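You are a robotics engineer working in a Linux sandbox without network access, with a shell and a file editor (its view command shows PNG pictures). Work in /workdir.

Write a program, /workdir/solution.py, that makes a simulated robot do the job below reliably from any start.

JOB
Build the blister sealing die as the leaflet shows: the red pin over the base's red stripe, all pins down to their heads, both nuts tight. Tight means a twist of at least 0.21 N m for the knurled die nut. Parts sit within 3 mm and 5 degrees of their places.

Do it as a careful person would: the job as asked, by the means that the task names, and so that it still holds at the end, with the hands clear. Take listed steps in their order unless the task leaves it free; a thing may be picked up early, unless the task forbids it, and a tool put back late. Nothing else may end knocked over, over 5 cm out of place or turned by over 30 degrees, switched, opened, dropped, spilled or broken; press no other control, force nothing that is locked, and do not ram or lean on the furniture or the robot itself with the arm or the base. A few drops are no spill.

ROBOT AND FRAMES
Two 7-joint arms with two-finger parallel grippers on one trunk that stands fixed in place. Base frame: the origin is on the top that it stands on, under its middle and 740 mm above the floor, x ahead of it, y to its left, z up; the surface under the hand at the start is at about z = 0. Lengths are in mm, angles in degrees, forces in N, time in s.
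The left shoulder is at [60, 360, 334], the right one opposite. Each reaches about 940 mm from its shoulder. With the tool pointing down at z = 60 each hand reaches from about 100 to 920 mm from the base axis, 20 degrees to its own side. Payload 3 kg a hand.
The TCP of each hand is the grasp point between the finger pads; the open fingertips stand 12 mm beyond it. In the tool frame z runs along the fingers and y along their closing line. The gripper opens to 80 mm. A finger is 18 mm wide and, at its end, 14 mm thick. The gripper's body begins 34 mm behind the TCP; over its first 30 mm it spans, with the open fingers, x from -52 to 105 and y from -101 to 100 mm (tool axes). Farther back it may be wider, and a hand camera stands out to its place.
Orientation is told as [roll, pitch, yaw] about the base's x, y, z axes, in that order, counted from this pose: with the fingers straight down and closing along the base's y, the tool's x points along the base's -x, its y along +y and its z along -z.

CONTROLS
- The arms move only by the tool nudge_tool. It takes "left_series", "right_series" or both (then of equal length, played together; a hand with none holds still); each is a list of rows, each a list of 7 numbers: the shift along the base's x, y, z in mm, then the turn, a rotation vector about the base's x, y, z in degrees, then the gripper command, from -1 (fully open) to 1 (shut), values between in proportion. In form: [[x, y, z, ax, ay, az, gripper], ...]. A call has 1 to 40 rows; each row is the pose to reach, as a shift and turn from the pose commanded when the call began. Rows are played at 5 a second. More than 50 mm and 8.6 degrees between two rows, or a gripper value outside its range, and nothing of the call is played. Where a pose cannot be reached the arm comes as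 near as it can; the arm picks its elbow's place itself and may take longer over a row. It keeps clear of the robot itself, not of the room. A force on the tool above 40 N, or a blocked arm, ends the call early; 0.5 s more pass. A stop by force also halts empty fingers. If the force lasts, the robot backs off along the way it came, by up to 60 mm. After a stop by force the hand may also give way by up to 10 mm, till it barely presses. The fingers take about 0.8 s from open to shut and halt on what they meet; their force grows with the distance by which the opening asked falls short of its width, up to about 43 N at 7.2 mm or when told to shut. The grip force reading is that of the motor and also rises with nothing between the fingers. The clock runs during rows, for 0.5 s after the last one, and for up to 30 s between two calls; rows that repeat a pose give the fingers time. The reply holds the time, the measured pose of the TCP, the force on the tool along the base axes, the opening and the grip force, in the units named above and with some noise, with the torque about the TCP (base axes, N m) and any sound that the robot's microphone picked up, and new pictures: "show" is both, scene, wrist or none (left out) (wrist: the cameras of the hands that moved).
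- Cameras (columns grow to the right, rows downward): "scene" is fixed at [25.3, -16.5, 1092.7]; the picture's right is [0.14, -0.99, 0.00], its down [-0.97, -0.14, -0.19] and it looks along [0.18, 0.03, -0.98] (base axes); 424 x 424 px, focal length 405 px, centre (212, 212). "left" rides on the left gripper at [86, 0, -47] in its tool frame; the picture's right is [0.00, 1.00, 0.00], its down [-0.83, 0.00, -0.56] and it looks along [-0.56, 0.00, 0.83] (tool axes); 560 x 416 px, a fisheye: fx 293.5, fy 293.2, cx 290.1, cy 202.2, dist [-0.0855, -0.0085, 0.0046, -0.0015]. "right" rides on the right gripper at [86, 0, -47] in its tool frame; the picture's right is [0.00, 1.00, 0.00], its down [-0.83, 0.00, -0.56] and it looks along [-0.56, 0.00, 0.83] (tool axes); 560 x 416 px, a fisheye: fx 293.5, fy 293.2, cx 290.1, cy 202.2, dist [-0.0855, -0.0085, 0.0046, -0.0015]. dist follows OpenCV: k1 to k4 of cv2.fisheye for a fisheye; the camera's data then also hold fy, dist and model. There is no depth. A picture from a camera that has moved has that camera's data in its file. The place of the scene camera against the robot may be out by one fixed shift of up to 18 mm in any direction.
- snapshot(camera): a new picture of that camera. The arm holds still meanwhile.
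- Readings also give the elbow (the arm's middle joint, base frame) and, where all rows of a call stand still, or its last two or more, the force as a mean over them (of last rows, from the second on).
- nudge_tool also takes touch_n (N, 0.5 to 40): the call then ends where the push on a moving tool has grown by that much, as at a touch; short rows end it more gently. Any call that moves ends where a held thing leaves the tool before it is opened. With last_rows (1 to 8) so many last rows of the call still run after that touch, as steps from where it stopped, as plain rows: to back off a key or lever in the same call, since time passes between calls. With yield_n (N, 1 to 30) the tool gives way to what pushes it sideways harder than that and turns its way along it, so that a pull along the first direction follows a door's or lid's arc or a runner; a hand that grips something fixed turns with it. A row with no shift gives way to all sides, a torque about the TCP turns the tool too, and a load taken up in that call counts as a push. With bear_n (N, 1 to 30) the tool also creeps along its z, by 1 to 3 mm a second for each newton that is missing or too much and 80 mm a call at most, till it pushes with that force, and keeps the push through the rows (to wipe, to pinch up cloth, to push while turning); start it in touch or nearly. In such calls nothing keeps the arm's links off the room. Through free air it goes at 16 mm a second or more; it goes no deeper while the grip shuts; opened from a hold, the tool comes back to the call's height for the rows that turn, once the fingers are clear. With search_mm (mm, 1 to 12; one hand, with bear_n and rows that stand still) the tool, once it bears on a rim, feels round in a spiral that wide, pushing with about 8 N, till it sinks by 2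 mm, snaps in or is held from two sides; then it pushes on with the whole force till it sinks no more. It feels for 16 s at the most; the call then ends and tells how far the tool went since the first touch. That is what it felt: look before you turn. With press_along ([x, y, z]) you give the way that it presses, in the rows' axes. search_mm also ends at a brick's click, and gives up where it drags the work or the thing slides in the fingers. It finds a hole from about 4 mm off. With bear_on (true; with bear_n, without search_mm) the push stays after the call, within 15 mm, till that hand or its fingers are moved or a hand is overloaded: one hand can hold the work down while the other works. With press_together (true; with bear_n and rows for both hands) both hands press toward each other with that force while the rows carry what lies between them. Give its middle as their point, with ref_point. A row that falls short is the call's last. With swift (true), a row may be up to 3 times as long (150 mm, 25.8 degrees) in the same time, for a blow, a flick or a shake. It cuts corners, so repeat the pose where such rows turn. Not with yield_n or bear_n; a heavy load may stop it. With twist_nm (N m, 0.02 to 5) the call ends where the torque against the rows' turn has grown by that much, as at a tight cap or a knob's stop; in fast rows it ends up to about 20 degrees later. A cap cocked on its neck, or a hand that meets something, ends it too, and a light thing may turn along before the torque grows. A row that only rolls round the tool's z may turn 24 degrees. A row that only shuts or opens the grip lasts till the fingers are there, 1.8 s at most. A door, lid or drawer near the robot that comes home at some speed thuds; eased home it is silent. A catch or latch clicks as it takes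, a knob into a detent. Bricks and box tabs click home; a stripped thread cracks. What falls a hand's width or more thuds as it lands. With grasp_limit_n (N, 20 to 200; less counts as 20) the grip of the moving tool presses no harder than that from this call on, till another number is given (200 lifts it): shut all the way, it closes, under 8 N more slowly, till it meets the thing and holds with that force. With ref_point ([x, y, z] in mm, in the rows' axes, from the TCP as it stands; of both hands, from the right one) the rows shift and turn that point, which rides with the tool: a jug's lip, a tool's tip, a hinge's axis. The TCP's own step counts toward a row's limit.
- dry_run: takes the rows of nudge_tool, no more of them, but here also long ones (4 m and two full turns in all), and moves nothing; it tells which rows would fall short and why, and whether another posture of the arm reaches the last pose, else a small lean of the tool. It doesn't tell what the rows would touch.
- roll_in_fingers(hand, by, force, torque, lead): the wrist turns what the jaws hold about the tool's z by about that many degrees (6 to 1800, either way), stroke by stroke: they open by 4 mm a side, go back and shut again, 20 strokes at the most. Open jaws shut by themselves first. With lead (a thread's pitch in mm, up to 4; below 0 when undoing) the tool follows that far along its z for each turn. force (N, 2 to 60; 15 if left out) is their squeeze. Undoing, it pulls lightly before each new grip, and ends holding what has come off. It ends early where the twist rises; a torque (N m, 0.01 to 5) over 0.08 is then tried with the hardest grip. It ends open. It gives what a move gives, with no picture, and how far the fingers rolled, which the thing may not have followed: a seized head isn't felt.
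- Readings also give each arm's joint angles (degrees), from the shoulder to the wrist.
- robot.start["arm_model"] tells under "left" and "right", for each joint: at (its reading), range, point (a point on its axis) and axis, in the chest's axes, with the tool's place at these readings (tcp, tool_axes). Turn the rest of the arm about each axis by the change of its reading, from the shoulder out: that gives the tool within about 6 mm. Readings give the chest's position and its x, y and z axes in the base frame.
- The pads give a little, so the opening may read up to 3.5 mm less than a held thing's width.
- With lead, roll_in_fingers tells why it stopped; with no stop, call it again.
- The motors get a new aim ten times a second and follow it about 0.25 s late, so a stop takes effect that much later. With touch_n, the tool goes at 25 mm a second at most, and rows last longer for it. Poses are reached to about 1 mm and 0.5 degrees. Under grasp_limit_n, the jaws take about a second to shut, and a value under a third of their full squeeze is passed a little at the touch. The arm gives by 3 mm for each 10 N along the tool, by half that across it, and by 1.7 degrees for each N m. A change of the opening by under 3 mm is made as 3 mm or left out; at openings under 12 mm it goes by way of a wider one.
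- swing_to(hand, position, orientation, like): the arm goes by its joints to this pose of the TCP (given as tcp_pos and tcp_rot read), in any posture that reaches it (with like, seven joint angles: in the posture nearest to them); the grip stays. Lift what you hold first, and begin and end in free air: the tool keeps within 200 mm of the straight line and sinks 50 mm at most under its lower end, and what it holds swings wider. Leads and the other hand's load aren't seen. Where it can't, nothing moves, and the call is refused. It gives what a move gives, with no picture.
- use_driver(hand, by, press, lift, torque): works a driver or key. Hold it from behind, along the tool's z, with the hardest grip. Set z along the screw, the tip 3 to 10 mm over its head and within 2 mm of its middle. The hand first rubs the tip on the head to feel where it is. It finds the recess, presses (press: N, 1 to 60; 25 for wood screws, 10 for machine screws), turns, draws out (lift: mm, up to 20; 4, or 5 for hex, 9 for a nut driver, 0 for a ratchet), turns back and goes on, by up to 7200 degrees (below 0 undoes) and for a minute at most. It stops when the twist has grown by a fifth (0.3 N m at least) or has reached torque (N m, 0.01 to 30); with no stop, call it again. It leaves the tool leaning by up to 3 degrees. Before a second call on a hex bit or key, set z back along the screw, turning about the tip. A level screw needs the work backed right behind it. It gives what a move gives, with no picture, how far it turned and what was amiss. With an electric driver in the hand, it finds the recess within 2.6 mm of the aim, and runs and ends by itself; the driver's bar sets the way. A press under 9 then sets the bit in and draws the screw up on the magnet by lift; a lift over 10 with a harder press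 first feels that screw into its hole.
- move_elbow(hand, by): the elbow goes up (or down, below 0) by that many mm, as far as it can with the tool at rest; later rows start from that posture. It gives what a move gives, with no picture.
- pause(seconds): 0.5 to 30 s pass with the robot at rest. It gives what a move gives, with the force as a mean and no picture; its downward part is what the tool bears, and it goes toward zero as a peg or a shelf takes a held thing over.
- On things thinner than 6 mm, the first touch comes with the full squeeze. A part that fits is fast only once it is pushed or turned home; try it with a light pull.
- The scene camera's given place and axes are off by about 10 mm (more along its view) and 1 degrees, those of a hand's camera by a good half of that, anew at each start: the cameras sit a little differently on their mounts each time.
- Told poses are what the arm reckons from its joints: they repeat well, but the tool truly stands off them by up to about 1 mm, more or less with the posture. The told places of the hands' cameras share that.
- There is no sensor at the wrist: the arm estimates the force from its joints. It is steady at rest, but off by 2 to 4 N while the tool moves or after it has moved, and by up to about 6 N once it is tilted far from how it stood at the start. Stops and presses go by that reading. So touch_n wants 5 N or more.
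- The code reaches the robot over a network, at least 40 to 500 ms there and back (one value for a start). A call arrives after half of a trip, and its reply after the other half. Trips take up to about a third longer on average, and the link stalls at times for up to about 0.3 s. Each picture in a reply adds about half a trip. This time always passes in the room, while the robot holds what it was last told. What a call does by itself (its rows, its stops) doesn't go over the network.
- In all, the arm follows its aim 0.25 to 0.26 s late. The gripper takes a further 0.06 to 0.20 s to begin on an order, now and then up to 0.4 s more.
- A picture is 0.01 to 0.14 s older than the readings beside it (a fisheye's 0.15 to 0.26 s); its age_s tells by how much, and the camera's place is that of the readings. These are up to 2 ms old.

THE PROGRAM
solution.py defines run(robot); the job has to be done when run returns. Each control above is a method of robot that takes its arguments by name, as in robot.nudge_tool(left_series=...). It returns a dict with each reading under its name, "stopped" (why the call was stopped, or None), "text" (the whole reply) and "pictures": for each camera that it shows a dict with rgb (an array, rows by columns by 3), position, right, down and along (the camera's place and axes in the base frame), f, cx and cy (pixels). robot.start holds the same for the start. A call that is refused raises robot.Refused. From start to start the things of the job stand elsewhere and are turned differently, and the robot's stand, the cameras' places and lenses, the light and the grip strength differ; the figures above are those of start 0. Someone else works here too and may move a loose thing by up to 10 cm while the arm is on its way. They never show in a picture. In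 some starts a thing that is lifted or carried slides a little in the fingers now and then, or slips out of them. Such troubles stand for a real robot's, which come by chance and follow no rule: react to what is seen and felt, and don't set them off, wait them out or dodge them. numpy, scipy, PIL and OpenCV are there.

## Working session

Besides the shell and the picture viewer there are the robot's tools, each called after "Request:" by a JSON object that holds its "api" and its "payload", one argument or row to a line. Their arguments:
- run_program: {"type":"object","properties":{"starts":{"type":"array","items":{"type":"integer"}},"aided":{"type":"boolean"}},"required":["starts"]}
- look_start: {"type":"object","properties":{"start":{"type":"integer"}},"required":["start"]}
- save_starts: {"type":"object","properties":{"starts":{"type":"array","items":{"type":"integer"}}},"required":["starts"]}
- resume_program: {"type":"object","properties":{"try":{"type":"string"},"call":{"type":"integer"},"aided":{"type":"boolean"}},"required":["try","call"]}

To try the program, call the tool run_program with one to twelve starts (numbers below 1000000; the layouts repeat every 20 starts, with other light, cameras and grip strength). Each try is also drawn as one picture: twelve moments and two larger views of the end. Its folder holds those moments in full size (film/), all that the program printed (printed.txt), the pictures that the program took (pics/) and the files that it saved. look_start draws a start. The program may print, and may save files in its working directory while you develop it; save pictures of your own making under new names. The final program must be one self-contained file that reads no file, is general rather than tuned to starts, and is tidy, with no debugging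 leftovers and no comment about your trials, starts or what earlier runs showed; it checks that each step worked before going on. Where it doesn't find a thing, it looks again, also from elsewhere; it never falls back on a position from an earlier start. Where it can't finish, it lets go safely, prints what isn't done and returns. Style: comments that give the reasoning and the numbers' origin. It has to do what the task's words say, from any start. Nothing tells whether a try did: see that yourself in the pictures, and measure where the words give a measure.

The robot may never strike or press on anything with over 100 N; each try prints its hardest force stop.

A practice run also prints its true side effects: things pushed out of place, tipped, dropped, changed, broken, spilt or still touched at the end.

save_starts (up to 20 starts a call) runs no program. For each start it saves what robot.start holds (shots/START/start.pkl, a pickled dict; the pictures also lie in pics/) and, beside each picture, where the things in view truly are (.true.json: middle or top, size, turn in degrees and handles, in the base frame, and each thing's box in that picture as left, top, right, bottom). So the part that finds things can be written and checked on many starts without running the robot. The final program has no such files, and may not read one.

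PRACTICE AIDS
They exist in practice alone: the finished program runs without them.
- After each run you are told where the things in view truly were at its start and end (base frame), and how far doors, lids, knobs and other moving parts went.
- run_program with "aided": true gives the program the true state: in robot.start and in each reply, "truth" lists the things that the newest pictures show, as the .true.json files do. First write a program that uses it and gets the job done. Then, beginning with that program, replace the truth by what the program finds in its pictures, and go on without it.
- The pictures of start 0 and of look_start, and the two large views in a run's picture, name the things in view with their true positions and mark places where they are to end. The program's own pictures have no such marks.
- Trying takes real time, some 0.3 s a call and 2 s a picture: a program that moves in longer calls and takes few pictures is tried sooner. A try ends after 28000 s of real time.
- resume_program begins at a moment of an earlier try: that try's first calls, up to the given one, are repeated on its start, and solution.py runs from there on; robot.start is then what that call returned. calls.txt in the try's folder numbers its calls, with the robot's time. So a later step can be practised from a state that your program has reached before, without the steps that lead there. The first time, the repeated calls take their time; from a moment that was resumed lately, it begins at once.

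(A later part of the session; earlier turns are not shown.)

```bash
cd /workdir && wc -l src/*.py devtools.py && cat src/00_head.py src/10_geom.py src/20_view.py
```

```text
   10 src/00_head.py
   90 src/10_geom.py
  172 src/20_view.py
  206 src/30_shapes.py
   18 src/40_calib.py
   60 src/42_room.py
  250 src/44_find.py
  233 src/50_hand.py
  193 src/60_plan.py
  471 src/70_job.py
   67 devtools.py
 1770 total
import contextlib
import itertools
from collections import namedtuple
from functools import cached_property

import cv2
import numpy as np
from scipy import ndimage
from scipy.spatial.transform import Rotation

# ------------------------------------------------------------------ geometry

UP = np.array([0.0, 0.0, 1.0])
TOOL_DOWN = np.diag([-1.0, 1.0, -1.0])     # the tool's axes at roll = pitch = yaw = 0


def vec(*parts):
    return np.hstack(parts).astype(float)


def unit(v):
    v = np.asarray(v, float)
    return v / np.maximum(np.linalg.norm(v, axis=-1, keepdims=True), 1e-9)


def length(v):
    return float(np.linalg.norm(v))


def turn(axis, degrees):
    return Rotation.from_rotvec(unit(axis) * np.radians(degrees)).as_matrix()


def turn_between(a, b):
    """Rotation vector (degrees, base axes) that takes orientation a to orientation b."""
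    return Rotation.from_matrix(b @ a.T).as_rotvec(degrees=True)


def angle(a, b):
    return float(np.degrees(np.arccos(np.clip(unit(a) @ unit(b), -1, 1))))


def shortest_turn(a, b):
    """The smallest rotation that takes direction a to direction b."""
    axis = np.cross(a, b)
    if length(axis) < 1e-6:
        axis = np.cross(a, [0.3, 0.9, 0.1])
    return turn(axis, angle(a, b))


def tool(yaw=0.0, pitch=0.0, roll=0.0):
    return Rotation.from_euler("xyz", [roll, pitch, yaw], degrees=True).as_matrix() @ TOOL_DOWN


def bearing(v):
    return float(np.degrees(np.arctan2(v[1], v[0])))


class Pose:
    """A rigid placement: position p and axes R."""

    def __init__(self, p, R=None):
        self.p = np.array(p, float)
        self.R = np.eye(3) if R is None else np.array(R, float)

    def __matmul__(self, other):
        return Pose(self.R @ other.p + self.p, self.R @ other.R)

    def inverse(self):
        return Pose(-self.R.T @ self.p, self.R.T)

    def apply(self, points):
        return np.asarray(points, float) @ self.R.T + self.p

    def local(self, points):
        return (np.asarray(points, float) - self.p) @ self.R

    def shifted(self, shift):
        return Pose(self.p + shift, self.R)

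    def raised(self, dz):
        return self.shifted(dz * UP)

    def nudged(self, six):
        """Shifted by six[:3] and turned about its own origin by six[3:] (degrees, base axes)."""
        return Pose(self.p + six[:3], Rotation.from_rotvec(six[3:], degrees=True).as_matrix() @ self.R)

    @property
    def axis(self):
        return self.R[:, 2]

    @property
    def tilt(self):
        return angle(self.axis, UP)


def box_corners(low, high):
    return np.array(list(itertools.product(*zip(low, high))), float)


# ------------------------------------------------------------------ pictures

TIP = 12.5          # the fingertips beyond the TCP (12 by the data sheet, plus the pads' rim)
TABLE_TINT = np.array([-0.27, -0.19, 4.8])      # the green top, before a camera's cast of up to 0.07


class View:
    """A hand camera's picture, with the camera's place corrected by its hand's calibration."""

    def __init__(self, picture, tool_pose, opening, mount_error):
        self.rgb = np.asarray(picture["rgb"])
        self.image = cv2.GaussianBlur(self.rgb.astype(np.float32), (0, 0), 0.6)
        axes = np.column_stack([picture["right"], picture["down"], picture["along"]])
        self.told = Pose(picture["position"], Rotation.from_matrix(axes).as_matrix())
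        self.focal = vec(picture["f"], picture.get("fy", picture["f"]))
        self.centre = vec(picture["cx"], picture["cy"])
        self.dist = np.asarray(picture["dist"], float)
        self.tool, self.opening = tool_pose, opening
        self._likeness = None, None
        self.correct(mount_error)

    def correct(self, mount_error):
        self.camera = self.told @ Pose(np.zeros(3)).nudged(mount_error)
        for stale in ("free", "edges", "roundness"):
            self.__dict__.pop(stale, None)

    def _bend(self, theta):
        k, t2 = self.dist, theta * theta
        return 1 + t2 * (k[0] + t2 * (k[1] + t2 * (k[2] + t2 * k[3])))

    def project(self, points, camera=None):
        d = (camera or self.camera).local(points)
        r = np.hypot(d[..., 0], d[..., 1]) + 1e-9
        theta = np.minimum(np.arctan2(r, d[..., 2]), 1.45)     # past the lens's rim in any case
        return d[..., :2] * (theta * self._bend(theta) / r)[..., None] * self.focal + self.centre

    @cached_property
    def free(self):
        """Mask of the pixels that show the room: not the lens's dark rim, the palm or the fingers."""
        mask = np.zeros(self.rgb.shape[:2], np.uint8)
        cv2.circle(mask, tuple(int(c) for c in self.centre), int(0.94 * self.focal[0]), 1, -1)
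        palm = np.array([[24, y, -33] for y in range(-110, 111, 10)], float)
        edge = self.project(self.tool.apply(palm))
        cv2.fillPoly(mask, [np.int32(np.vstack([edge, [[900, 900], [-300, 900]]]))], 0)
        for side in (-1, 1):
            y = self.opening / 2
            for low, high in (((-10, y - 0.5, -9), (10, y + 15.5, TIP + 1)),
                              ((-12, y + 5, -36), (12, y + 29, -7))):
                corners = self.project(self.tool.apply(box_corners(low, high) * [1, side, 1]))
                cv2.fillConvexPoly(mask, cv2.convexHull(np.int32(corners)), 0)
        return cv2.erode(mask, np.ones((5, 5), np.uint8), borderValue=0)

    def sees(self, pixels):
        return sample(self.free, pixels, cv2.INTER_NEAREST) > 0

    @cached_property
    def tints(self):
        """log R/G, log B/G and log brightness, less the table's: free of colour cast and exposure."""
        logs = np.log(self.image + 6)       # the offset keeps the grain of black things from counting as colour
        tints = np.dstack([logs[..., 0] - logs[..., 1], logs[..., 2] - logs[..., 1], logs.mean(2)])
        some, table = tints[::4, ::4][self.free[::4, ::4] > 0], TABLE_TINT
        for _ in range(3):
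            alike = some[np.linalg.norm(some[:, :2] - table[:2], axis=1) < 0.12]
            if len(alike) > 200:
                table = np.median(alike, 0)
        return tints - np.float32(table)

    def likeness(self, kind):
        """How like the kind's colour each pixel is, from 0 to 1."""
        if self._likeness[0] is not kind:
            off = np.square(np.square((self.tints - np.float32(kind.tint)) / np.float32(kind.spread)))
            self._likeness = kind, np.exp(-0.5 * (off @ np.ones(3, np.float32)))
        return self._likeness[1]

    @cached_property
    def edges(self):
        """Each pixel's edge direction as a doubled-angle vector, of length near 1 on a clear edge."""
        image = 16 * np.sqrt(self.image)       # the root lifts the edges of dark things
        dx, dy = (cv2.Sobel(image, -1, *order) / 8 for order in ((1, 0), (0, 1)))
        xx, yy, xy = ((a * b).sum(2) for a, b in ((dx, dx), (dy, dy), (dx, dy)))
        return np.float32(np.dstack([xx - yy, 2 * xy]) * (self.free / (xx + yy + 36))[..., None])

    @cached_property
    def roundness(self):
        """High where edges of all directions lie close together, as round a small part."""
        amount, net = (cv2.GaussianBlur(np.float32(e), (0, 0), 7) for e in (np.linalg.norm(self.edges, axis=2), self.edges))
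        return amount - np.linalg.norm(net, axis=2)


def sample(image, pixels, mode=cv2.INTER_LINEAR):
    """The image's values at an array of (column, row) places; zero outside."""
    pixels = np.asarray(pixels, np.float32)
    flat = pixels.reshape(-1, 2)
    padded = np.vstack([flat, np.zeros((1000 - len(flat) % 1000, 2), np.float32)])    # remap limits the sides
    values = cv2.remap(image, padded.reshape(-1, 1000, 2), None, mode)
    return values.reshape(len(padded), -1)[:len(flat)].reshape(pixels.shape[:-1] + image.shape[2:])


def edge_strength(view, pixels, normals, offsets):
    """Colour change per pixel across each outline point, at even offsets along its normal."""
    step = offsets[1] - offsets[0]
    span = np.r_[offsets[0] - step, offsets, offsets[-1] + step]
    along = normals[:, ::-1] * [1, -1]
    line = pixels[:, None] + normals[:, None] * span[None, :, None]
    colour = sum(sample(view.image, line + s * along[:, None]) for s in (-0.8, 0, 0.8)) / 3
    return np.linalg.norm(colour[:, 2:] - colour[:, :-2], axis=2) / (2 * step)


def outline_in(view, shape, pose):
    """The shape's outline points that are in view: points (shape's frame), pixels, normals."""
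    points, tangents = shape.outline(pose.local(view.camera.p))
    pixels = view.project(pose.apply(points))
    along = unit(view.project(pose.apply(points + 0.2 * tangents)) - pixels)
    seen = view.sees(pixels)
    return points[seen], pixels[seen], (along[:, ::-1] * [1, -1])[seen]


def match_edges(view, shape, pose, reach):
    """For each outline point, the best colour edge within reach pixels across it."""
    points, pixels, normals = outline_in(view, shape, pose)
    offsets = np.arange(-reach - 0.5, reach + 0.6, 0.5)
    strength = edge_strength(view, pixels, normals, offsets)
    inner = strength[:, 1:-1]
    peak = (inner >= strength[:, :-2]) & (inner > strength[:, 2:])
    # The root keeps a glint nearby from outbidding a fainter edge at the expected place.
    merit = peak * np.sqrt(inner) * np.exp(-0.5 * (offsets[1:-1] / (0.8 * reach)) ** 2)
    best = merit.argmax(1) + 1
    rows = np.arange(len(points))
    before, top, after = (strength[rows, best + k] for k in (-1, 0, 1))
    shift = offsets[best] + 0.25 * (before - after) / np.minimum(before - 2 * top + after, -1e-6)
    weight = (merit.max(1, initial=0) > 0) * np.clip((top - 2.0) / 8.0, 0, 1)     # grain gives about 2
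    return points, pixels + normals * np.clip(shift, -reach, reach)[:, None], normals, weight


def robust_solve(residuals, start, spread, weight, scale):
    """Gauss-Newton with Cauchy weights; spread is each unknown's prior about zero (0 holds it)."""
    x, free = np.array(start, float), np.flatnonzero(spread)
    for _ in range(3):
        r = residuals(x)
        J = np.column_stack([(residuals(x + 0.01 * np.eye(len(x))[i]) - r) / 0.01 for i in free])
        # Neighbouring outline points err together, so each counts as good to a whole pixel.
        w = weight / (1 + (r / scale) ** 2)
        prior = 1 / spread[free] ** 2
        x[free] -= np.linalg.solve(J.T @ (J * w[:, None]) + np.diag(prior), J.T @ (w * r) + prior * x[free])
    return x


def refine(views, shape, pose, spread, reaches=(4, 2.5, 1.5, 1.5), axes=np.eye(3)):
    """Fit the shape's outline to the views; gives the pose and the share of it that lies on edges.

    spread tells how far it may shift along, and turn about, these axes through its middle."""
    spread, x = np.array(spread, float), np.zeros(6)
    centred, back = pose @ Pose(shape.middle), Pose(-shape.middle)

    def moved(six):
        return centred.nudged(vec(axes @ six[:3], axes @ six[3:])) @ back

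    for reach in reaches:
        matches = [match_edges(v, shape, moved(x), reach) for v in views]
        weight = np.concatenate([m[3] for m in matches])
        if len(weight) < 12:
            return pose, 0.0

        def residuals(six):
            trial = moved(six)
            return np.concatenate([((v.project(trial.apply(points)) - target) * normals).sum(1)
                                   for v, (points, target, normals, _) in zip(views, matches)])

        x = robust_solve(residuals, x, spread, weight, 0.3 * reach)
    return moved(x), float(np.mean(np.sqrt(weight) * (np.abs(residuals(x)) < 0.8)))
```

```bash
cd /workdir && cat src/30_shapes.py src/40_calib.py src/42_room.py
```

```text
# ------------------------------------------------------------------ the parts' shapes
# Plates and base: x runs along the part toward the red pin's end, y across, z = 0 on the top face.

def rectangle(half_x, half_y, centre=(0, 0), step=4.0):
    """Points round a rectangle, clear of its corners, and their outward normals."""
    points, normals = [], []
    for n in ((1, 0), (-1, 0), (0, 1), (0, -1)):
        out, run = (half_x, half_y) if n[0] else (half_y, half_x)
        for s in np.linspace(2 - run, run - 2, max(2, int(2 * run / step))):
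            points.append(vec(centre, 0) + out * vec(n, 0) + s * vec(-n[1], n[0], 0))
            normals.append(vec(n, 0))
    return np.array(points), np.array(normals)


def circle(count):
    a = np.arange(count) * 2 * np.pi / count
    return np.column_stack([np.cos(a), np.sin(a), np.zeros(count)])


def shell(low, high, step):
    """Points on the faces of a box."""
    sides = [np.linspace(a, b, int(np.ceil((b - a) / step)) + 1) for a, b in zip(low, high)]
    points = np.array(list(itertools.product(*sides)))
    return points[((points == low) | (points == high)).any(1)]


class Slab:
    """A flat thing: the edges of its top face, and its bulk as (half length, half width, top) blocks."""

    middle = np.zeros(3)

    def __init__(self, rims, blocks, prints=()):
        edges = rims + list(prints)
        self.points, self.normals = (np.vstack([edge[k] for edge in edges]) for k in (0, 1))
        self.printed = np.arange(len(self.points)) >= sum(len(p) for p, _ in rims)
        self.blocks, self.half = blocks, np.array(blocks[0][:2])
        self.skin = rectangle(*(self.half - 8), step=20)[0]       # where its colour shows
        self.bulk = shell(vec(-self.half, -10), vec(self.half, 0), 15)

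    def outline(self, eye):
        # Where the wall below a rim shows, rim and wall are alike in colour; those rims are left out.
        keep = self.printed | ((unit(eye - self.points) * self.normals).sum(1) < 0.03)
        return self.points[keep], np.cross(UP, self.normals[keep])

    def tops(self, pose, x, y):
        """The height of the thing over these places; later blocks replace earlier ones."""
        plane = pose.p[2] - ((x - pose.p[0]) * pose.axis[0] + (y - pose.p[1]) * pose.axis[1]) / pose.axis[2]
        local = np.abs(pose.local(np.dstack([x, y, plane])))
        tops = np.full(x.shape, -np.inf)
        for half_x, half_y, top in self.blocks:
            tops[(local[..., 0] <= half_x) & (local[..., 1] <= half_y)] = top
        return plane + tops


class Tent(Slab):
    """The leaflet, from the middle of its foot: x along the foot, y away from the reader."""

    HALF, LEAN, HEIGHT, DEPTH = 210.0, 141.0, 265.0, 200.0

    def __init__(self):
        run, rise = np.arange(-206, 207, 6.0)[:, None], np.arange(0.02, 0.9, 0.02)[:, None]
        slope = vec(0, self.LEAN, self.HEIGHT)
        lines = [(run * [1, 0, 0], vec(1, 0, 0))] + [(rise * slope + [s * self.HALF, 0, 0], unit(slope)) for s in (-1, 1)]
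        self.points = np.vstack([p for p, _ in lines])
        self.tangents = np.vstack([np.tile(t, (len(p), 1)) for p, t in lines])
        self.half = vec(self.HALF, self.DEPTH)

    def outline(self, eye):
        return self.points, self.tangents

    def tops(self, pose, x, y):
        along, back, _ = pose.local(np.dstack([x, y, 0 * x])).transpose(2, 0, 1)
        margin = 5      # paper may bow
        inside = (np.abs(along) < self.HALF + margin) & (back > -margin) & (back < self.DEPTH + margin)
        return np.where(inside, np.minimum((back + margin) / self.LEAN, 1) * (self.HEIGHT + margin), -np.inf)


# All sizes were measured in rectified hand-camera pictures and checked by touch.
BASE_TOP, STAND_TOP, TRAY_TOP, RACK_TOP = 12.0, 16.0, 12.0, 30.0
STUD_X, STRIPE_X = 118.0, 70.8
BRASS_HOLES = [(-40.0, 44.0), (40.0, 44.0), (0.0, -44.0)]
RED_HOLE = (72.0, 0.0)
STUD_HOLES = [(-STUD_X, 0.0), (STUD_X, 0.0)]
HOLE_R = 4.5
PLATE_HALF, WINDOW_HALF = (135.0, 56.0), (60.0, 19.0)
WEB_Y = (PLATE_HALF[1] + WINDOW_HALF[1]) / 2


def plate_shape():
    window, inward = rectangle(*WINDOW_HALF, step=3.0)
    ring = circle(24)
    holes = [(vec(c, 0) + HOLE_R * ring, -ring) for c in BRASS_HOLES + STUD_HOLES + [RED_HOLE]]
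    return Slab([rectangle(*PLATE_HALF), (window, -inward)] + holes, [(*PLATE_HALF, 0), (*WINDOW_HALF, -np.inf)])


PLATE = plate_shape()
BASE = Slab([rectangle(139.3, 59.3)], [(140, 60, 0), (165, 13, 0)], [rectangle(8, 50, (STRIPE_X, 0))])
STAND = Slab([rectangle(99, 51)], [(99, 51, 0), (86, 52, -13)])
TRAY = Slab([rectangle(120, 40)], [(120, 40, 0), (115, 36, -8)])
RACK = Slab([rectangle(88, 16)], [(89, 17, 0)])
LEAFLET = Tent()


class Turned:
    """A part of round section: its profile as (height, radius) from foot to top, and its bore."""

    def __init__(self, profile, bore=0.0):
        self.z, self.r = np.array(profile, float).T
        self.bore = bore
        self.height, self.radius = self.z[-1], self.r.max()
        self.half, self.middle = vec(self.height, self.radius), self.height / 2 * UP
        self.skin = np.vstack([circle(6) * 0.65 * self.radius + share * self.height * UP for share in (0.65, 0.9)])
        self.bulk = np.vstack([circle(8) * r + z * UP for z, r in profile])
        slope = unit(np.column_stack([np.diff(self.z), -np.diff(self.r)]))
        self.faces = np.vstack([[0, -1], slope, [0, 1]])      # outward (radial, axial) normals

    def outline(self, eye):
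        ring = circle(int(16 + 3 * self.radius))
        around = np.cross(UP, ring)
        points, tangents = [], []
        for k, (z, r) in enumerate(zip(self.z, self.r)):
            rim = ring * r + z * UP
            facing = [((ring * nr + nz * UP) * (eye - rim)).sum(1) > 0 for nr, nz in self.faces[k:k + 2]]
            keep = facing[0] != facing[1]
            if k in (0, len(self.z) - 1) and facing[k > 0][0] and self.bore:      # an end face shows
                keep[:] = True
                points.append(ring[::2] * self.bore + z * UP)
                tangents.append(around[::2])
            points.append(rim[keep])
            tangents.append(around[keep])
        for k, (nr, nz) in enumerate(self.faces[1:-1]):
            cosine = (self.r[k] * nr - nz * (eye[2] - self.z[k])) / max(nr * np.hypot(*eye[:2]), 1e-6)
            if abs(cosine) < 1:
                share = np.arange(0.5, self.z[k + 1] - self.z[k], 1.0)[:, None] / (self.z[k + 1] - self.z[k])
                for side in (-1, 1):
                    a = np.arctan2(eye[1], eye[0]) + side * np.arccos(cosine)
                    out = np.array([np.cos(a), np.sin(a), 0])
                    low, high = (out * self.r[i] + self.z[i] * UP for i in (k, k + 1))
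                    points.append(low + share * (high - low))
                    tangents.append(unit(high - low) + 0 * share)
        points, tangents = np.vstack(points), np.vstack(tangents)
        # Leave out what the part itself hides.
        way = points[:, None] + unit(eye - points)[:, None] * np.arange(1.0, 28, 2.0)[:, None]
        inside = np.hypot(way[..., 0], way[..., 1]) < np.interp(way[..., 2], self.z, self.r, 0, 0) - 0.15
        keep = ~inside.any(1)
        return points[keep], tangents[keep]

    def resting(self, axis):
        """Its pose with the axis so, its middle over the origin and its lowest point at z = 0."""
        axis = unit(axis)
        lowest = (self.z * axis[2] - self.r * np.hypot(*axis[:2])).min()
        return Pose(vec(-axis[:2] * self.height / 2, -lowest), shortest_turn(UP, axis))

    def tops(self, pose, x, y):
        tops = np.full(x.shape, -np.inf)
        for z in np.linspace(self.z[0], self.height, 9):
            centre, r = pose.apply(z * UP), np.interp(z, self.z, self.r)
            near = np.hypot(x - centre[0], y - centre[1]) <= r + 0.5
            tops[near] = np.maximum(tops[near], centre[2] + r * np.hypot(*pose.axis[:2]))
        return tops


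PIN = Turned([(0, 2.0), (4.5, 3.8), (18, 3.8), (18.01, 6.0), (33.5, 6.0), (36, 4.5)])
SPACER = Turned([(0, 11.0), (28, 11.0)], bore=5.3)
NUT = Turned([(0, 9.0), (4.5, 9.0), (4.51, 15.0), (16, 15.0)], bore=4.05)
STUD = Turned([(0, 4.0), (53, 4.0), (54, 3.0)])


class Kind:
    """A sort of thing: its shape, and its tint (see View.tints) with the spread that light gives it."""

    def __init__(self, name, shape, tint=None, spread=(0.1, 0.1, 0.5)):
        self.name, self.shape, self.tint, self.spread = name, shape, tint, np.array(spread)


class Part(Kind):
    """A kind that is handled: the jaws take it across this width, on the band between two heights of its
    axis (of a plate: of the web beside its window), with the TCP at the height hold if there is room."""

    def __init__(self, name, shape, tint, spread, width, band, hold):
        super().__init__(name, shape, tint, spread)
        self.width, self.band, self.hold = width, band, hold

    def span(self, held):
        """Its size between the jaws when held so; a turned part that is hemmed in may be taken by its ends."""
        return self.shape.height if end_on(held) else self.width


def end_on(held):
    return abs(held.axis[1]) > 0.9


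BLUE_BASE = Kind("base", BASE, (0.0, 0.42, 0.1), (0.16, 0.16, 0.9))
GREY_TRAY = Kind("tray", TRAY, (0.26, 0.19, -0.45), (0.1, 0.1, 0.55))
WHITE_RACK = Kind("rack", RACK, (0.28, 0.15, 0.55), (0.1, 0.1, 0.4))
PAPER = Kind("leaflet", LEAFLET, (0.3, 0.12, 0.4), (0.13, 0.13, 0.45))
WOODEN_STAND, STEEL_STUD = Kind("stand", STAND), Kind("stud", STUD)
# The holds leave the fingertips just above what the seated part rests on.
CAVITY_PLATE = Part("cavity plate", PLATE, (0.56, 0.0, -0.15), (0.2, 0.16, 0.8), 37, (-10, 0), 0.5)
GASKET = Part("gasket", PLATE, (0.75, -0.3, 0.1), (0.17, 0.14, 0.8), 37, (-5, 0), 6)
DIE_SPACER = Part("spacer", SPACER, (0.26, 0.17, 0.0), (0.14, 0.13, 1.0), 22, (0, 28), 26)
DIE_NUT = Part("nut", NUT, (0.27, 0.21, -1.4), (0.16, 0.16, 0.8), 30, (4.5, 16), 16)
BRASS_PIN = Part("brass pin", PIN, (0.37, -0.43, -0.25), (0.19, 0.19, 1.1), 12, (18.5, 34), 33.5)
RED_PIN = Part("red pin", PIN, (1.25, 0.08, -0.35), (0.45, 0.22, 1.1), 12, (18.5, 34), 33.5)


def calibrate(views, base):
    """The camera's error on its mount (shift, turn) and the base's pose, from views all round it."""
    spread = vec([6] * 3, [0.7] * 3, 20, 20, 1.0, 0, 0, 5)     # mount errors as the data sheet tells
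    x = np.zeros(12)
    for reach in (18, 12, 8, 5, 3, 2, 1.5):
        for view in views:
            view.correct(x[:6])
        matches = [match_edges(v, BASE, base.nudged(x[6:]), reach) for v in views]

        def residuals(x):
            pose, error = base.nudged(x[6:]), Pose(np.zeros(3)).nudged(x[:6])
            return np.concatenate([((v.project(pose.apply(points), v.told @ error) - target) * normals).sum(1)
                                   for v, (points, target, normals, _) in zip(views, matches)])

        x = robust_solve(residuals, x, spread, np.concatenate([m[3] for m in matches]), 0.3 * reach)
    return x[:6], base.nudged(x[6:]), float(np.mean(np.abs(residuals(x)) < 0.8))


# ------------------------------------------------------------------ the room as a height map

class Thing:
    def __init__(self, kind, pose):
        self.kind, self.pose = kind, pose

    @property
    def middle(self):
        return self.pose.apply(self.kind.shape.middle)


def grid_over(low, high, step):
    return np.meshgrid(np.arange(low[0], high[0], step), np.arange(low[1], high[1], step), indexing="ij")


def placed(points, poses):
    """The points of a rigid thing at each of these poses."""
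    axes, origins = np.float32([pose.R.T for pose in poses]), np.float32([pose.p for pose in poses])
    return np.float32(points) @ axes + origins[:, None]


class Heights:
    """The top of these things over the table, in cells of 2 mm. Whatever is clear of it can rise straight up."""

    LOW, HIGH, STEP = vec(-100, -800), vec(900, 800), 2.0
    X, Y = grid_over(LOW, HIGH, STEP)

    def __init__(self, things, least=0.0):
        self.z = np.full(self.X.shape, least, np.float32)
        self._grown = {0: self.z}
        for thing in things:
            reach = length(thing.kind.shape.half) + 20
            (a, b), (c, d) = (self.cells(thing.pose.p + s * reach) for s in (-1, 1))
            part = np.s_[a:c + 1, b:d + 1]
            self.z[part] = np.maximum(self.z[part], thing.kind.shape.tops(thing.pose, self.X[part], self.Y[part]))

    def cells(self, points):
        cells = np.rint((points[..., :2] - np.float32(self.LOW)) / self.STEP).astype(np.int32)
        return tuple(np.clip(cells[..., k], 0, self.z.shape[k] - 1) for k in (0, 1))

    def under(self, points, margin=0):
        """The greatest height within the margin round each point."""
        if margin not in self._grown:
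            size = 2 * int(margin / self.STEP) + 1
            self._grown[margin] = cv2.dilate(self.z, cv2.getStructuringElement(cv2.MORPH_ELLIPSE, (size, size)))
        return self._grown[margin][self.cells(points)]

    def gaps(self, clouds, margin=0):
        """How far each cloud of points may sink before it touches; below zero, how far it must rise."""
        return (clouds[..., 2] - self.under(clouds, margin)).min(-1)

    def shows(self, eye, points):
        """Which of the points can be seen from the eye."""
        shown = np.ones(points.shape[:-1], bool)
        for share in np.linspace(0.2, 0.9, 14) ** 2:
            way = points + share * (eye - points)
            shown &= way[..., 2] > self.under(way) - 2
        return shown
```

```bash
cd /workdir && cat src/44_find.py src/50_hand.py
```

```text
# ------------------------------------------------------------------ finding things in pictures

WORK_LOW, WORK_HIGH = (-30, -750), (720, 700)       # where the arms can work


def vantage(view, points):
    """How good the view is for these points: the nearer and the steeper, the better."""
    sight = view.camera.p - points
    distance = np.linalg.norm(sight, axis=-1)
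    return (sight[..., 2] / distance) ** 2 * 300 / distance


def best_views(views, point, count):
    seeing = [view for view in views if view.sees(view.project(point[None]))[0]] or views
    return sorted(seeing, key=lambda view: -vantage(view, point))[:count]


class Plan:
    """The level plane at height z, pieced together from pictures: each place mostly from its best view."""

    STEP = 4.0

    def __init__(self, views, z, heights, draped=False):
        x, y = grid_over(WORK_LOW, WORK_HIGH, self.STEP)
        self.views, self.points = views, np.dstack([x, y, z + 0 * x])
        if draped:
            self.points[..., 2] = np.clip(heights.under(self.points) + 8, z, 70)
        self.pixels = [np.float32(view.project(self.points)) for view in views]
        weights = np.float32([view.sees(pixels) * heights.shows(view.camera.p, self.points)
                              * vantage(view, self.points) ** 4 for view, pixels in zip(views, self.pixels)])
        self.weights = weights / (weights.sum(0) + 1e-7)

    def of(self, measure):
        return np.float32(sum(weight * sample(measure(view), pixels)
                              for view, pixels, weight in zip(self.views, self.pixels, self.weights)))


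def rough_slabs(views, kind, z, heights, half, yaws):
    """For each yaw, the best place for a rectangle of the kind's colour with another colour round it:
    (score, pose), best first."""
    step, rim = Plan.STEP, 14.0
    plan = Plan(views, z, heights)
    like = plan.of(lambda view: view.likeness(kind))
    reach = step * np.ceil(length(half + rim) / step)
    x, y = grid_over((-reach, -reach), (reach + 1, reach + 1), step)
    found = []
    for yaw in yaws:
        local = Pose(np.zeros(3), turn(UP, yaw)).local(np.dstack([x, y, 0 * x]))[..., :2]
        outside = (np.abs(local) - half).max(-1)
        inner, ring = outside < 0, (outside > 0) & (outside < rim)
        if kind is PAPER:       # the strip at its foot goes on toward the back
            ring &= local[..., 1] < 0
        score = cv2.filter2D(like, -1, np.float32(inner / inner.sum() - ring / ring.sum()),
                             borderType=cv2.BORDER_CONSTANT)
        cell = np.unravel_index(score.argmax(), score.shape)
        found.append((float(score[cell]), Pose(plan.points[cell], turn(UP, yaw))))
    return sorted(found, key=lambda entry: -entry[0])


WIDE_REACHES = (12, 8, 5, 3, 2, 1.5)


def find_leaflet(views):
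    """The leaflet, which faces the robot: its pose or None. Its white foot gives guesses, its edges decide."""
    half = vec(Tent.HALF, 30)
    feet = [pose @ Pose([0, -half[1], 0]) for _, pose in
            rough_slabs(views, PAPER, 0, Heights([]), half, range(-135, -44, 3))[:8]]
    fits = [refine(views, LEAFLET, foot, (15, 15, 0, 0, 0, 4), (20, 15) + WIDE_REACHES) for foot in feet]
    pose, quality = max(fits, key=lambda fit: fit[1])
    return pose if quality > 0.48 else None


def both_ways(pose):
    return [pose, pose @ Pose(np.zeros(3), turn(UP, 180))]


def find_slab(views, kind, z, heights):
    """A flat thing whose top is at z: its pose or None."""
    score, pose = rough_slabs(views, kind, z, heights, kind.shape.half, range(-180, 0, 3))[0]
    fits = [refine(best_views(views, pose.p, 3), kind.shape, way, (10, 10, 0, 0, 0, 3), WIDE_REACHES)
            for way in both_ways(pose)]
    pose, quality = max(fits, key=lambda fit: fit[1])
    return pose if score > 0.4 else None


def find_base(views, heights):
    """The die's base, with its x toward the red stripe: its pose or None."""
    def redness(pose):
        stripe = pose.apply([[STRIPE_X, y, 0] for y in range(-40, 41, 10)])
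        return sum(sample(view.likeness(RED_PIN), view.project(stripe)).sum() for view in views)

    pose = find_slab(views, BLUE_BASE, BASE_TOP, heights)
    return pose and max(both_ways(pose), key=redness)


def find_plate(views, kind, heights):
    """A plate on its stand, or wherever and however tilted it has come to lie: its pose or None."""
    _, rough = rough_slabs(views, kind, STAND_TOP - kind.band[0], heights, PLATE.half, range(-180, 0, 3))[0]
    views = best_views(views, rough.p, 4)
    score, pose = fit_plate(views, kind, rough)
    if score < 0.7:
        x, y, z = np.meshgrid(*2 * [np.arange(-30, 31, 6)], np.arange(5, 70, 12) - rough.p[2])
        shifts, guesses = np.column_stack([x.ravel(), y.ravel(), z.ravel()]), []
        for angles in itertools.product(range(-40, 41, 10), range(-24, 25, 8), (-6, 0, 6)):
            tilted = rough @ Pose(np.zeros(3), Rotation.from_euler("xyz", angles, degrees=True).as_matrix())
            scores = sum(face_score(view, kind, tilted, shifts) for view in views)
            guesses.append((scores.max(), tilted.shifted(shifts[scores.argmax()])))
        guesses.sort(key=lambda guess: -guess[0])
        score, pose = best_of([(score, pose)] + [fit_plate(views, kind, guess) for _, guess in guesses[:6]])
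    return pose if score > 0.35 else None


def near_any(thing, others):
    reach = thing.kind.shape.radius + 12
    return any(other.kind is thing.kind and length((other.middle - thing.middle)[:2]) < reach for other in others)


def postures(shape):
    """The directions of the axis in which a turned part may rest: upright, lying, leaning, upside down."""
    axes = [UP] + list(circle(16)) + list(circle(10) + 1.2 * UP) + [-UP]
    return [UP] + list(circle(12)[:6]) if shape is SPACER else axes


def project_shifted(view, places, shifts):
    """The places' pixels for each of these small shifts."""
    start = view.project(places)
    slopes = np.array([view.project(places + step) - start for step in np.eye(3)])
    return np.float32(start) + np.tensordot(np.float32(shifts), np.float32(slopes), 1)


def colour_share(view, kind, places, shifts):
    """For each shift of the places, how much of the kind's colour the picture has there."""
    pixels = project_shifted(view, places, shifts)
    seen = view.sees(pixels)
    return (sample(view.likeness(kind), pixels) * seen).sum(1) / np.maximum(seen.sum(1), 1)


def face_score(view, kind, pose, shifts):
    """For each shift of a plate, how well its colour fills its face and ends at its rims."""
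    inside, outside = (np.vstack([rectangle(*np.add(PLATE_HALF, off), step=25)[0],
                                  rectangle(*np.subtract(WINDOW_HALF, off), step=25)[0]]) for off in (-6, 8))
    return colour_share(view, kind, pose.apply(inside), shifts) - colour_share(view, kind, pose.apply(outside), shifts)


def outline_score(view, kind, pose, shifts):
    """For each shift of the pose, how well outline and colour fit the picture (0 to 1)."""
    points, _, normals = outline_in(view, kind.shape, pose)
    if len(points) < 20:
        return np.zeros(len(shifts))
    doubled = np.column_stack([normals[:, 0] ** 2 - normals[:, 1] ** 2, 2 * normals[:, 0] * normals[:, 1]])
    edges = sample(view.edges, project_shifted(view, pose.apply(points), shifts))
    edge = edges.reshape(len(shifts), -1) @ np.float32(doubled).ravel() / len(points)
    return np.maximum(edge, 0) * (0.2 + 0.8 * colour_share(view, kind, pose.apply(kind.shape.skin), shifts))


def agreed_score(views, kind, pose, shifts=np.zeros((1, 3))):
    """The mean of the two best views' scores: two must agree, while a third may have the part hidden."""
    return np.sort([outline_score(view, kind, pose, shifts) for view in views], 0)[-2:].mean(0)


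def scored_fit(views, kind, pose, spread, **options):
    pose, quality = refine(views, kind.shape, pose, spread, **options)
    return float(np.sqrt(agreed_score(views, kind, pose)[0] * quality)), pose


def best_of(scored):
    return max(scored, key=lambda entry: entry[0])


def fit_turned(views, kind, floor, centre, radius, step, guesses=()):
    """The part of this kind near the centre, in whatever posture it rests: (score, pose)."""
    x, y = grid_over((-radius, -radius), (radius + 0.1, radius + 0.1), step)
    places = np.column_stack([x.ravel() + centre[0], y.ravel() + centre[1], 0 * x.ravel()])
    places[:, 2] = floor.under(places)
    anchor = vec(centre[:2], np.median(places[:, 2]))
    rough = []
    for axis in postures(kind.shape):
        pose = kind.shape.resting(axis).shifted(anchor)
        scores = agreed_score(views, kind, pose, places - anchor)
        rough.append((scores.max(), pose.shifted(places[scores.argmax()] - anchor)))
    upright, others = rough[0][1], [pose for _, pose in sorted(rough[1:], key=lambda entry: -entry[0])[:2]]
    fits = []
    for pose in [upright, *others, *guesses]:
        spread = (3, 3, 0.7, 0, 0, 0) if abs(pose.axis[2]) > 0.999 else (3, 3, 2, 12, 12, 12)
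        score, pose = scored_fit(views, kind, pose, spread)
        fits.append((score * (1 if pose.tilt < 0.1 else 0.88), pose))       # upright is by far the likeliest
    return best_of(fits)


def fit_plate(views, kind, guess):
    """The plate near this pose, either way round: (score, pose)."""
    return best_of(scored_fit(views, kind, way, (8, 8, 5, 3, 3, 3), reaches=WIDE_REACHES) for way in both_ways(guess))


def fit_held(view, kind, held):
    """The part's pose in the fingers, where it can only have slid along the pads and turned between them."""
    axes, expected = view.tool.R, view.tool @ held
    if kind.shape is PLATE and expected.local(view.camera.p)[2] < 12:       # seen edge-on, it tells nothing
        return held
    x, y, z = np.meshgrid(np.arange(-12, 12.1), np.arange(-1.5, 1.6, 0.75), np.arange(-12, 12.1))
    slides = np.column_stack([x.ravel(), y.ravel(), z.ravel()])      # across the pads, by the tool's own error
    small = slides[np.abs(slides).max(1) < 2] @ axes.T
    pose = expected.shifted(small[outline_score(view, kind, expected, small).argmax()])
    still = scored_fit([view], kind, pose, (1, 0.4, 1, 0.3, 1.5, 0.3), axes=axes)
    rough = []
    for swing in np.arange(-10, 10.1) * (1.5 if kind.shape is PLATE else 3):
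        pose = view.tool @ Pose(np.zeros(3), turn([0, 1, 0], swing)) @ held
        # One view tells depth poorly, so of poses that look alike the least slide is taken.
        scores = outline_score(view, kind, pose, slides @ axes.T) / (1 + (slides ** 2).sum(1) / 300 + (swing / 35) ** 2)
        rough.append((scores.max(), pose.shifted(axes @ slides[scores.argmax()])))
    slid = scored_fit([view], kind, best_of(rough)[1], (3, 0.4, 3, 0.3, 4, 0.3), axes=axes)
    if slid[0] > max(1.15 * still[0], 0.4):
        return view.tool.inverse() @ slid[1]
    # Without a slide, the picture and the reckoning from the grasp are about equally good.
    return between(held, view.tool.inverse() @ still[1], 0.5) if still[0] > 0.4 else held


def fit_seated(views, kind, seat, depth):
    """The part on its stud or in its hole, at the seat or up to depth above it: (score, pose)."""
    x, y, z = np.meshgrid(*2 * [np.arange(-1.6, 1.7, 0.8)], np.arange(-1, depth + 0.1))     # the fits have play
    shifts = np.column_stack([x.ravel(), y.ravel(), z.ravel()])
    scores = agreed_score(views, kind, seat, shifts) * np.where(shifts[:, 2] > 1, 0.85, 1)
    pose = seat.shifted(shifts[scores.argmax()])
    if kind.shape is PLATE:
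        return scored_fit(views, kind, pose, (2, 2, 4, 2, 2, 1), reaches=WIDE_REACHES)
    return scored_fit(views, kind, pose, (0.5, 0.5, 1.5, 1, 1, 0))


def find_turned(plan, kind, floor, searched):
    """Where parts of the kind may be, within the plan's searched cells: (score, thing), best first."""
    def promise(view):
        like, radius = view.likeness(kind), kind.shape.radius * view.focal[0] / view.camera.p[2]
        spot, around = (cv2.GaussianBlur(like, (0, 0), size * radius) for size in (0.6, 2.7))
        return view.roundness * (spot - 0.6 * around)

    level = plan.of(promise) * searched
    peaks = np.argwhere((level == ndimage.maximum_filter(level, 7)) & (level > 0.004))
    found = []
    for i, j in sorted(peaks, key=lambda p: -level[tuple(p)])[:12]:
        centre = plan.points[i, j]
        seeing = [v for v in plan.views if floor.shows(v.camera.p, vec(centre[:2], floor.under(centre) + 20))]
        score, pose = fit_turned(best_views(seeing or plan.views, centre, 3), kind, floor, centre, 18, 2.0)
        found.append((score, Thing(kind, pose)))
    kept = []
    for score, thing in sorted(found, key=lambda f: -f[0]):
        if score > 0.22 and not near_any(thing, [other for _, other in kept]):
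            kept.append((score, thing))
    return kept


# ------------------------------------------------------------------ one arm

def finger_points(opening, margin=0.0):
    """Both fingers in the tool frame: 18 by 14 mm at the pads, bent outward toward the palm."""
    layers = []
    for z in np.linspace(TIP, -34, 10):
        half, outer = np.interp(z, [-34, -8], [11, 9]) + margin, np.interp(z, [-24, -6], [28, 14]) + margin
        layers.append(shell((-half, 0, z), (half, outer, z), 4.0) if z == TIP else
                      rectangle(half + 2, outer / 2, (0, outer / 2), 5.0)[0].clip((-half, 0, 0), (half, 99, 0)) + z * UP)
    one = np.vstack(layers) + [0, opening / 2, 0]
    return np.vstack([one, one * [1, -1, 1]])


# The rest of the hand, measured in the other hand's pictures.
CAMERA_PLACE = vec(86, 0, -47)
HEAD = np.vstack([shell((-22, -101, -104), (22, 101, -34), 10),                                   # palm
                  shell((-52, -16, -83), (-28, 16, -46), 10),                                     # connector box
                  Pose([95, 0, -66], turn([0, 1, 0], 45)).apply(shell([-12] * 3, [12] * 3, 8)),   # camera
                  shell((30, -13, -80), (80, 13, -72), 10)]                                       # its bracket
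                 + [circle(28) * 46 - back * UP for back in range(120, 301, 30)])                 # the last link
# That link bulges on one side, which depends on the posture; so it counts as bulging all round.
BODY = np.vstack([HEAD] + [circle(52) * r - back * UP for r, back in ((66, 115), (88, 115), (88, 150))])
WRIST_BACK = 207.0      # from the TCP to the sixth joint's level, by the arm model
HOVER, OVERVIEW = 45.0, 115.0       # the heights over a grasp from which the part is looked at
# The camera's pole and the arms' feet: place and the radius that the robot keeps clear, as dry runs show.
COLUMNS = [((0, 0), 34), ((60, 360), 100), ((60, -360), 100)]


def on_columns(points):
    return np.any([np.hypot(points[..., 0] - x, points[..., 1] - y) < radius for (x, y), radius in COLUMNS], 0)


def crowded(poses):
    """At which of these poses the hand would meet the robot itself."""
    return on_columns(placed(HEAD[::3], poses)).any(1)


class Trouble(Exception):
    """A step went wrong in a way that a fresh look, first of all at this place, and another try may mend."""

    def __init__(self, text, place=None):
        super().__init__(text)
        self.place = place


class Stuck(Trouble):
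    """A part can't be got at where it lies."""


def between(a, b, share):
    return a.nudged(share * vec(b.p - a.p, turn_between(a.R, b.R)))


def apart(a, b):
    """Distance and angle between two poses."""
    return length(b.p - a.p), float(np.degrees(np.arccos(np.clip((np.sum(a.R * b.R) - 1) / 2, -1, 1))))


def subdivide(start, waypoints, step, step_degrees):
    poses = []
    for a, b in zip([start] + list(waypoints), waypoints):
        count = int(np.ceil(max(*np.divide(apart(a, b), (step, step_degrees)), 1)))
        poses += [between(a, b, (k + 1) / count) for k in range(count)]
    return poses


def turned_about(pose, point, degrees):
    """The pose turned about the upright line through the point."""
    return Pose(point, turn(UP, degrees)) @ pose.shifted(-point)


class Hand:
    MID_TWIST = -45.0       # the middle of the last joint's range of -209 to 119 degrees

    def __init__(self, robot, side):
        self.robot, self.side = robot, side
        self.sign = 1 if side == "left" else -1
        self.shoulder = vec(robot.start["arm_model"][side]["point"][1]) + robot.start["chest position"]
        self.note(robot.start)
        self.aim, self.grip = self.pose, -1.0
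        self.mount_error = np.zeros(6)
        self.base = None        # the die's base as this arm reckons it, which cancels most of the arm's own error
        self.load = None        # the thing in the fingers
        self.held = None        # its pose in the tool frame
        self.shunned = []       # (pose, cost): tool poses that were out of reach or led to trouble

    # ---- commands

    def note(self, reply):
        roll, pitch, yaw = reply[self.side + "_tcp_rot"]
        self.pose = Pose(reply[self.side + "_tcp_pos"], tool(yaw, pitch, roll))
        self.opening = reply[self.side + "_grip_width"]
        self.joints = reply[self.side + "_joint angles"]
        self.stopped = reply.get("stopped") or ""

    def rows(self, poses):
        series, last = [], np.zeros(3)
        for pose in poses:
            short = turn_between(self.aim.R, pose.R)
            last = min(short, short - 360 * unit(short), key=lambda way: length(way - last))   # on past half a turn
            series.append(vec(pose.p - self.aim.p, last, self.grip).tolist())
        return {self.side + "_series": series}

    def play(self, poses, **options):
        """Play these rows; True if the tool got to the last one."""
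        for first in range(0, len(poses), 20):      # 20 rows turn by less than 180 degrees
            part = poses[first:first + 20]
            self.note(self.robot.nudge_tool(**self.rows(part), show="none", **options))
            self.aim = part[-1]
            shift, degrees = apart(self.pose, self.aim)
            if self.stopped or shift > 4 or degrees > 2.5 or "bear_n" in options:
                self.aim = self.pose
                self.check_load()
                return False
        self.check_load()
        return True

    def check_load(self):
        if self.load and self.opening < self.load.kind.span(self.held) - 5:
            name, self.load = self.load.kind.name, None
            raise Trouble(f"the {name} slipped out of the fingers", self.pose.p)

    def move(self, *waypoints, step=45, step_degrees=8, **options):
        return self.play(subdivide(self.aim, waypoints, step, step_degrees), **options)

    def go(self, *waypoints, **options):
        if not self.move(*waypoints, **options):
            self.shunned.append((waypoints[-1], 3))
            raise Trouble(f"the {self.side} arm was held up: {self.stopped or 'out of reach'}")

    def feel(self, shift, force, step):
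        """Shift the tool so, unless the force comes first; gives how much of the way is left."""
        start, way = self.aim, unit(shift)
        self.move(start.shifted(shift), step=step, touch_n=force)
        gone = (self.pose.p - start.p) @ way
        if "row's line" in self.stopped:
            self.aim = start.shifted(gone * way)
        return length(shift) - gone

    def feel_to(self, z, force, step):
        """Straight up or down to this height, unless the force comes first; gives the height reached."""
        self.feel((z - self.aim.p[2]) * UP, force, step)
        return self.pose.p[2]

    def prepare(self, width):
        """Have the jaws go to this opening during the next move."""
        self.grip = float(np.clip(1 - width / 40, -1, 1))

    def set_opening(self, width, squeeze=200):
        self.prepare(width)
        self.play([self.aim], grasp_limit_n=squeeze)

    def unwind(self):
        """Bring the elbow back over the line from shoulder to hand, from where the arm has the most ways open."""
        heading = -self.sign * self.polar(self.pose)[0]
        with contextlib.suppress(self.robot.Refused):
            rot = Rotation.from_matrix(self.aim.R @ TOOL_DOWN).as_euler("xyz", degrees=True)
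            self.note(self.robot.swing_to(hand=self.side, position=self.aim.p.tolist(), orientation=rot.tolist(),
                                          like=[heading, -30, 0, 135, 0, 75, heading]))
            self.aim = self.pose

    def look(self):
        self.note(self.robot.pause(seconds=0.5))    # a picture is up to 0.26 s old; the arm must be still by then
        picture = self.robot.snapshot(camera=self.side)["pictures"][self.side]
        return View(picture, self.pose, self.opening, self.mount_error)

    def reaches(self, poses):
        return "every row is in reach" in self.robot.dry_run(**self.rows(poses))["text"]

    # ---- reach and ways

    def polar(self, pose, twist_near=MID_TWIST):
        """Bearing and radius of the wrist from the shoulder; twist (about the last joint's angle), pitch, roll."""
        off, axes = pose.p - WRIST_BACK * pose.axis - self.shoulder, pose.R @ TOOL_DOWN
        twist = self.sign * (bearing(axes[:, 0]) - bearing(off))
        return vec(bearing(off), np.hypot(*off[:2]), twist_near + (twist - twist_near + 180) % 360 - 180,
                   -np.degrees(np.arcsin(axes[2, 0].clip(-1, 1))), bearing(axes[2, :0:-1]))

    def strain(self, pose):
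        """A cost that grows toward the limits of reach, as dry runs map them, and is infinite beyond."""
        heading, radius, twist, _, _ = self.polar(pose)
        outward = -pose.axis @ turn(UP, heading)[:, 0]      # a wrist that leans outward runs out of joint 6
        if not (295 < radius < 788 and -190 < twist < 100):
            return np.inf
        cost = ((twist - self.MID_TWIST) / 130) ** 4 + ((radius - 540) / 250) ** 8 + (max(outward, 0) / 0.35) ** 2
        for other, weight in self.shunned:
            shift, degrees = apart(pose, other)
            cost += weight * np.exp(-(np.hypot(*(pose.p - other.p)[:2]) / 25) ** 2 - (degrees / 14) ** 2)
        return cost

    def forearm(self, poses):
        """The underside of wrist and forearm at these poses; the forearm rises by 20 degrees or more."""
        wrists = np.array([pose.p - WRIST_BACK * pose.axis for pose in poses])
        inward = unit((self.shoulder - wrists) * [1, 1, 0])
        clouds = [wrists + run * inward + side * np.cross(UP, inward) + (0.35 * max(run - 88, 0) - 70) * UP
                  for run in range(30, 340, 30) for side in (-60, -30, 0, 30, 60)]
        return np.stack(clouds, 1)

    def route(self, start, goal, heights, cargo=()):
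        """Poses that swing round the shoulder, within reach, from over start to over goal, 25 mm over all."""
        a, b = self.polar(start, self.joints[6] if start is self.aim else self.MID_TWIST), self.polar(goal)
        poses = []
        for share in np.linspace(0, 1, 2 + int(np.max(np.abs(b - a) / [2.5, 30, 4.5, 5, 5]))):
            heading, radius, twist, pitch, roll = a + share * (b - a)
            axes = tool(heading + self.sign * twist, pitch, roll)
            place = self.shoulder + radius * turn(UP, heading)[:, 0] + WRIST_BACK * axes[:, 2]
            poses.append(Pose(vec(place[:2], start.p[2] + share * (goal.p[2] - start.p[2])), axes))
        bulk = np.vstack([BODY, finger_points(80), finger_points(0), *cargo])
        gaps = np.minimum(heights.gaps(placed(bulk, poses), 20), heights.gaps(self.forearm(poses), 20))
        needed = np.array([pose.p[2] for pose in poses]) + np.maximum(25 - gaps, 0)
        levels = np.minimum(np.maximum.accumulate(needed), np.maximum.accumulate(needed[::-1])[::-1])
        return [pose.raised(level - pose.p[2]) for pose, level in zip(poses, levels)]

    def clear_of(self, heights, pose):
        return self.route(pose, pose, heights)[-1]

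    def overview(self, grasp, heights):
        """The pose for a first look at a grasp; drawn in, since a raised arm reaches less far past the other."""
        heading, radius = self.polar(grasp)[:2]
        return self.clear_of(heights, grasp.shifted(OVERVIEW * UP + np.clip(600 - radius, -70, 0) * turn(UP, heading)[:, 0]))

    def travel(self, goal, heights):
        way = self.route(self.aim, goal, heights, self.held.apply(self.load.kind.shape.bulk) if self.load else ())
        # The way up and the way down are calls of their own, so that no corner is cut.
        if way[0].p[2] > self.aim.p[2] + 3:
            self.go(way[0], step=30)
        if way[-1].p[2] > goal.p[2] + 3:
            self.go(*way[1:])
            self.go(goal, step=30)
        else:
            self.go(*way[1:-1], goal)
```

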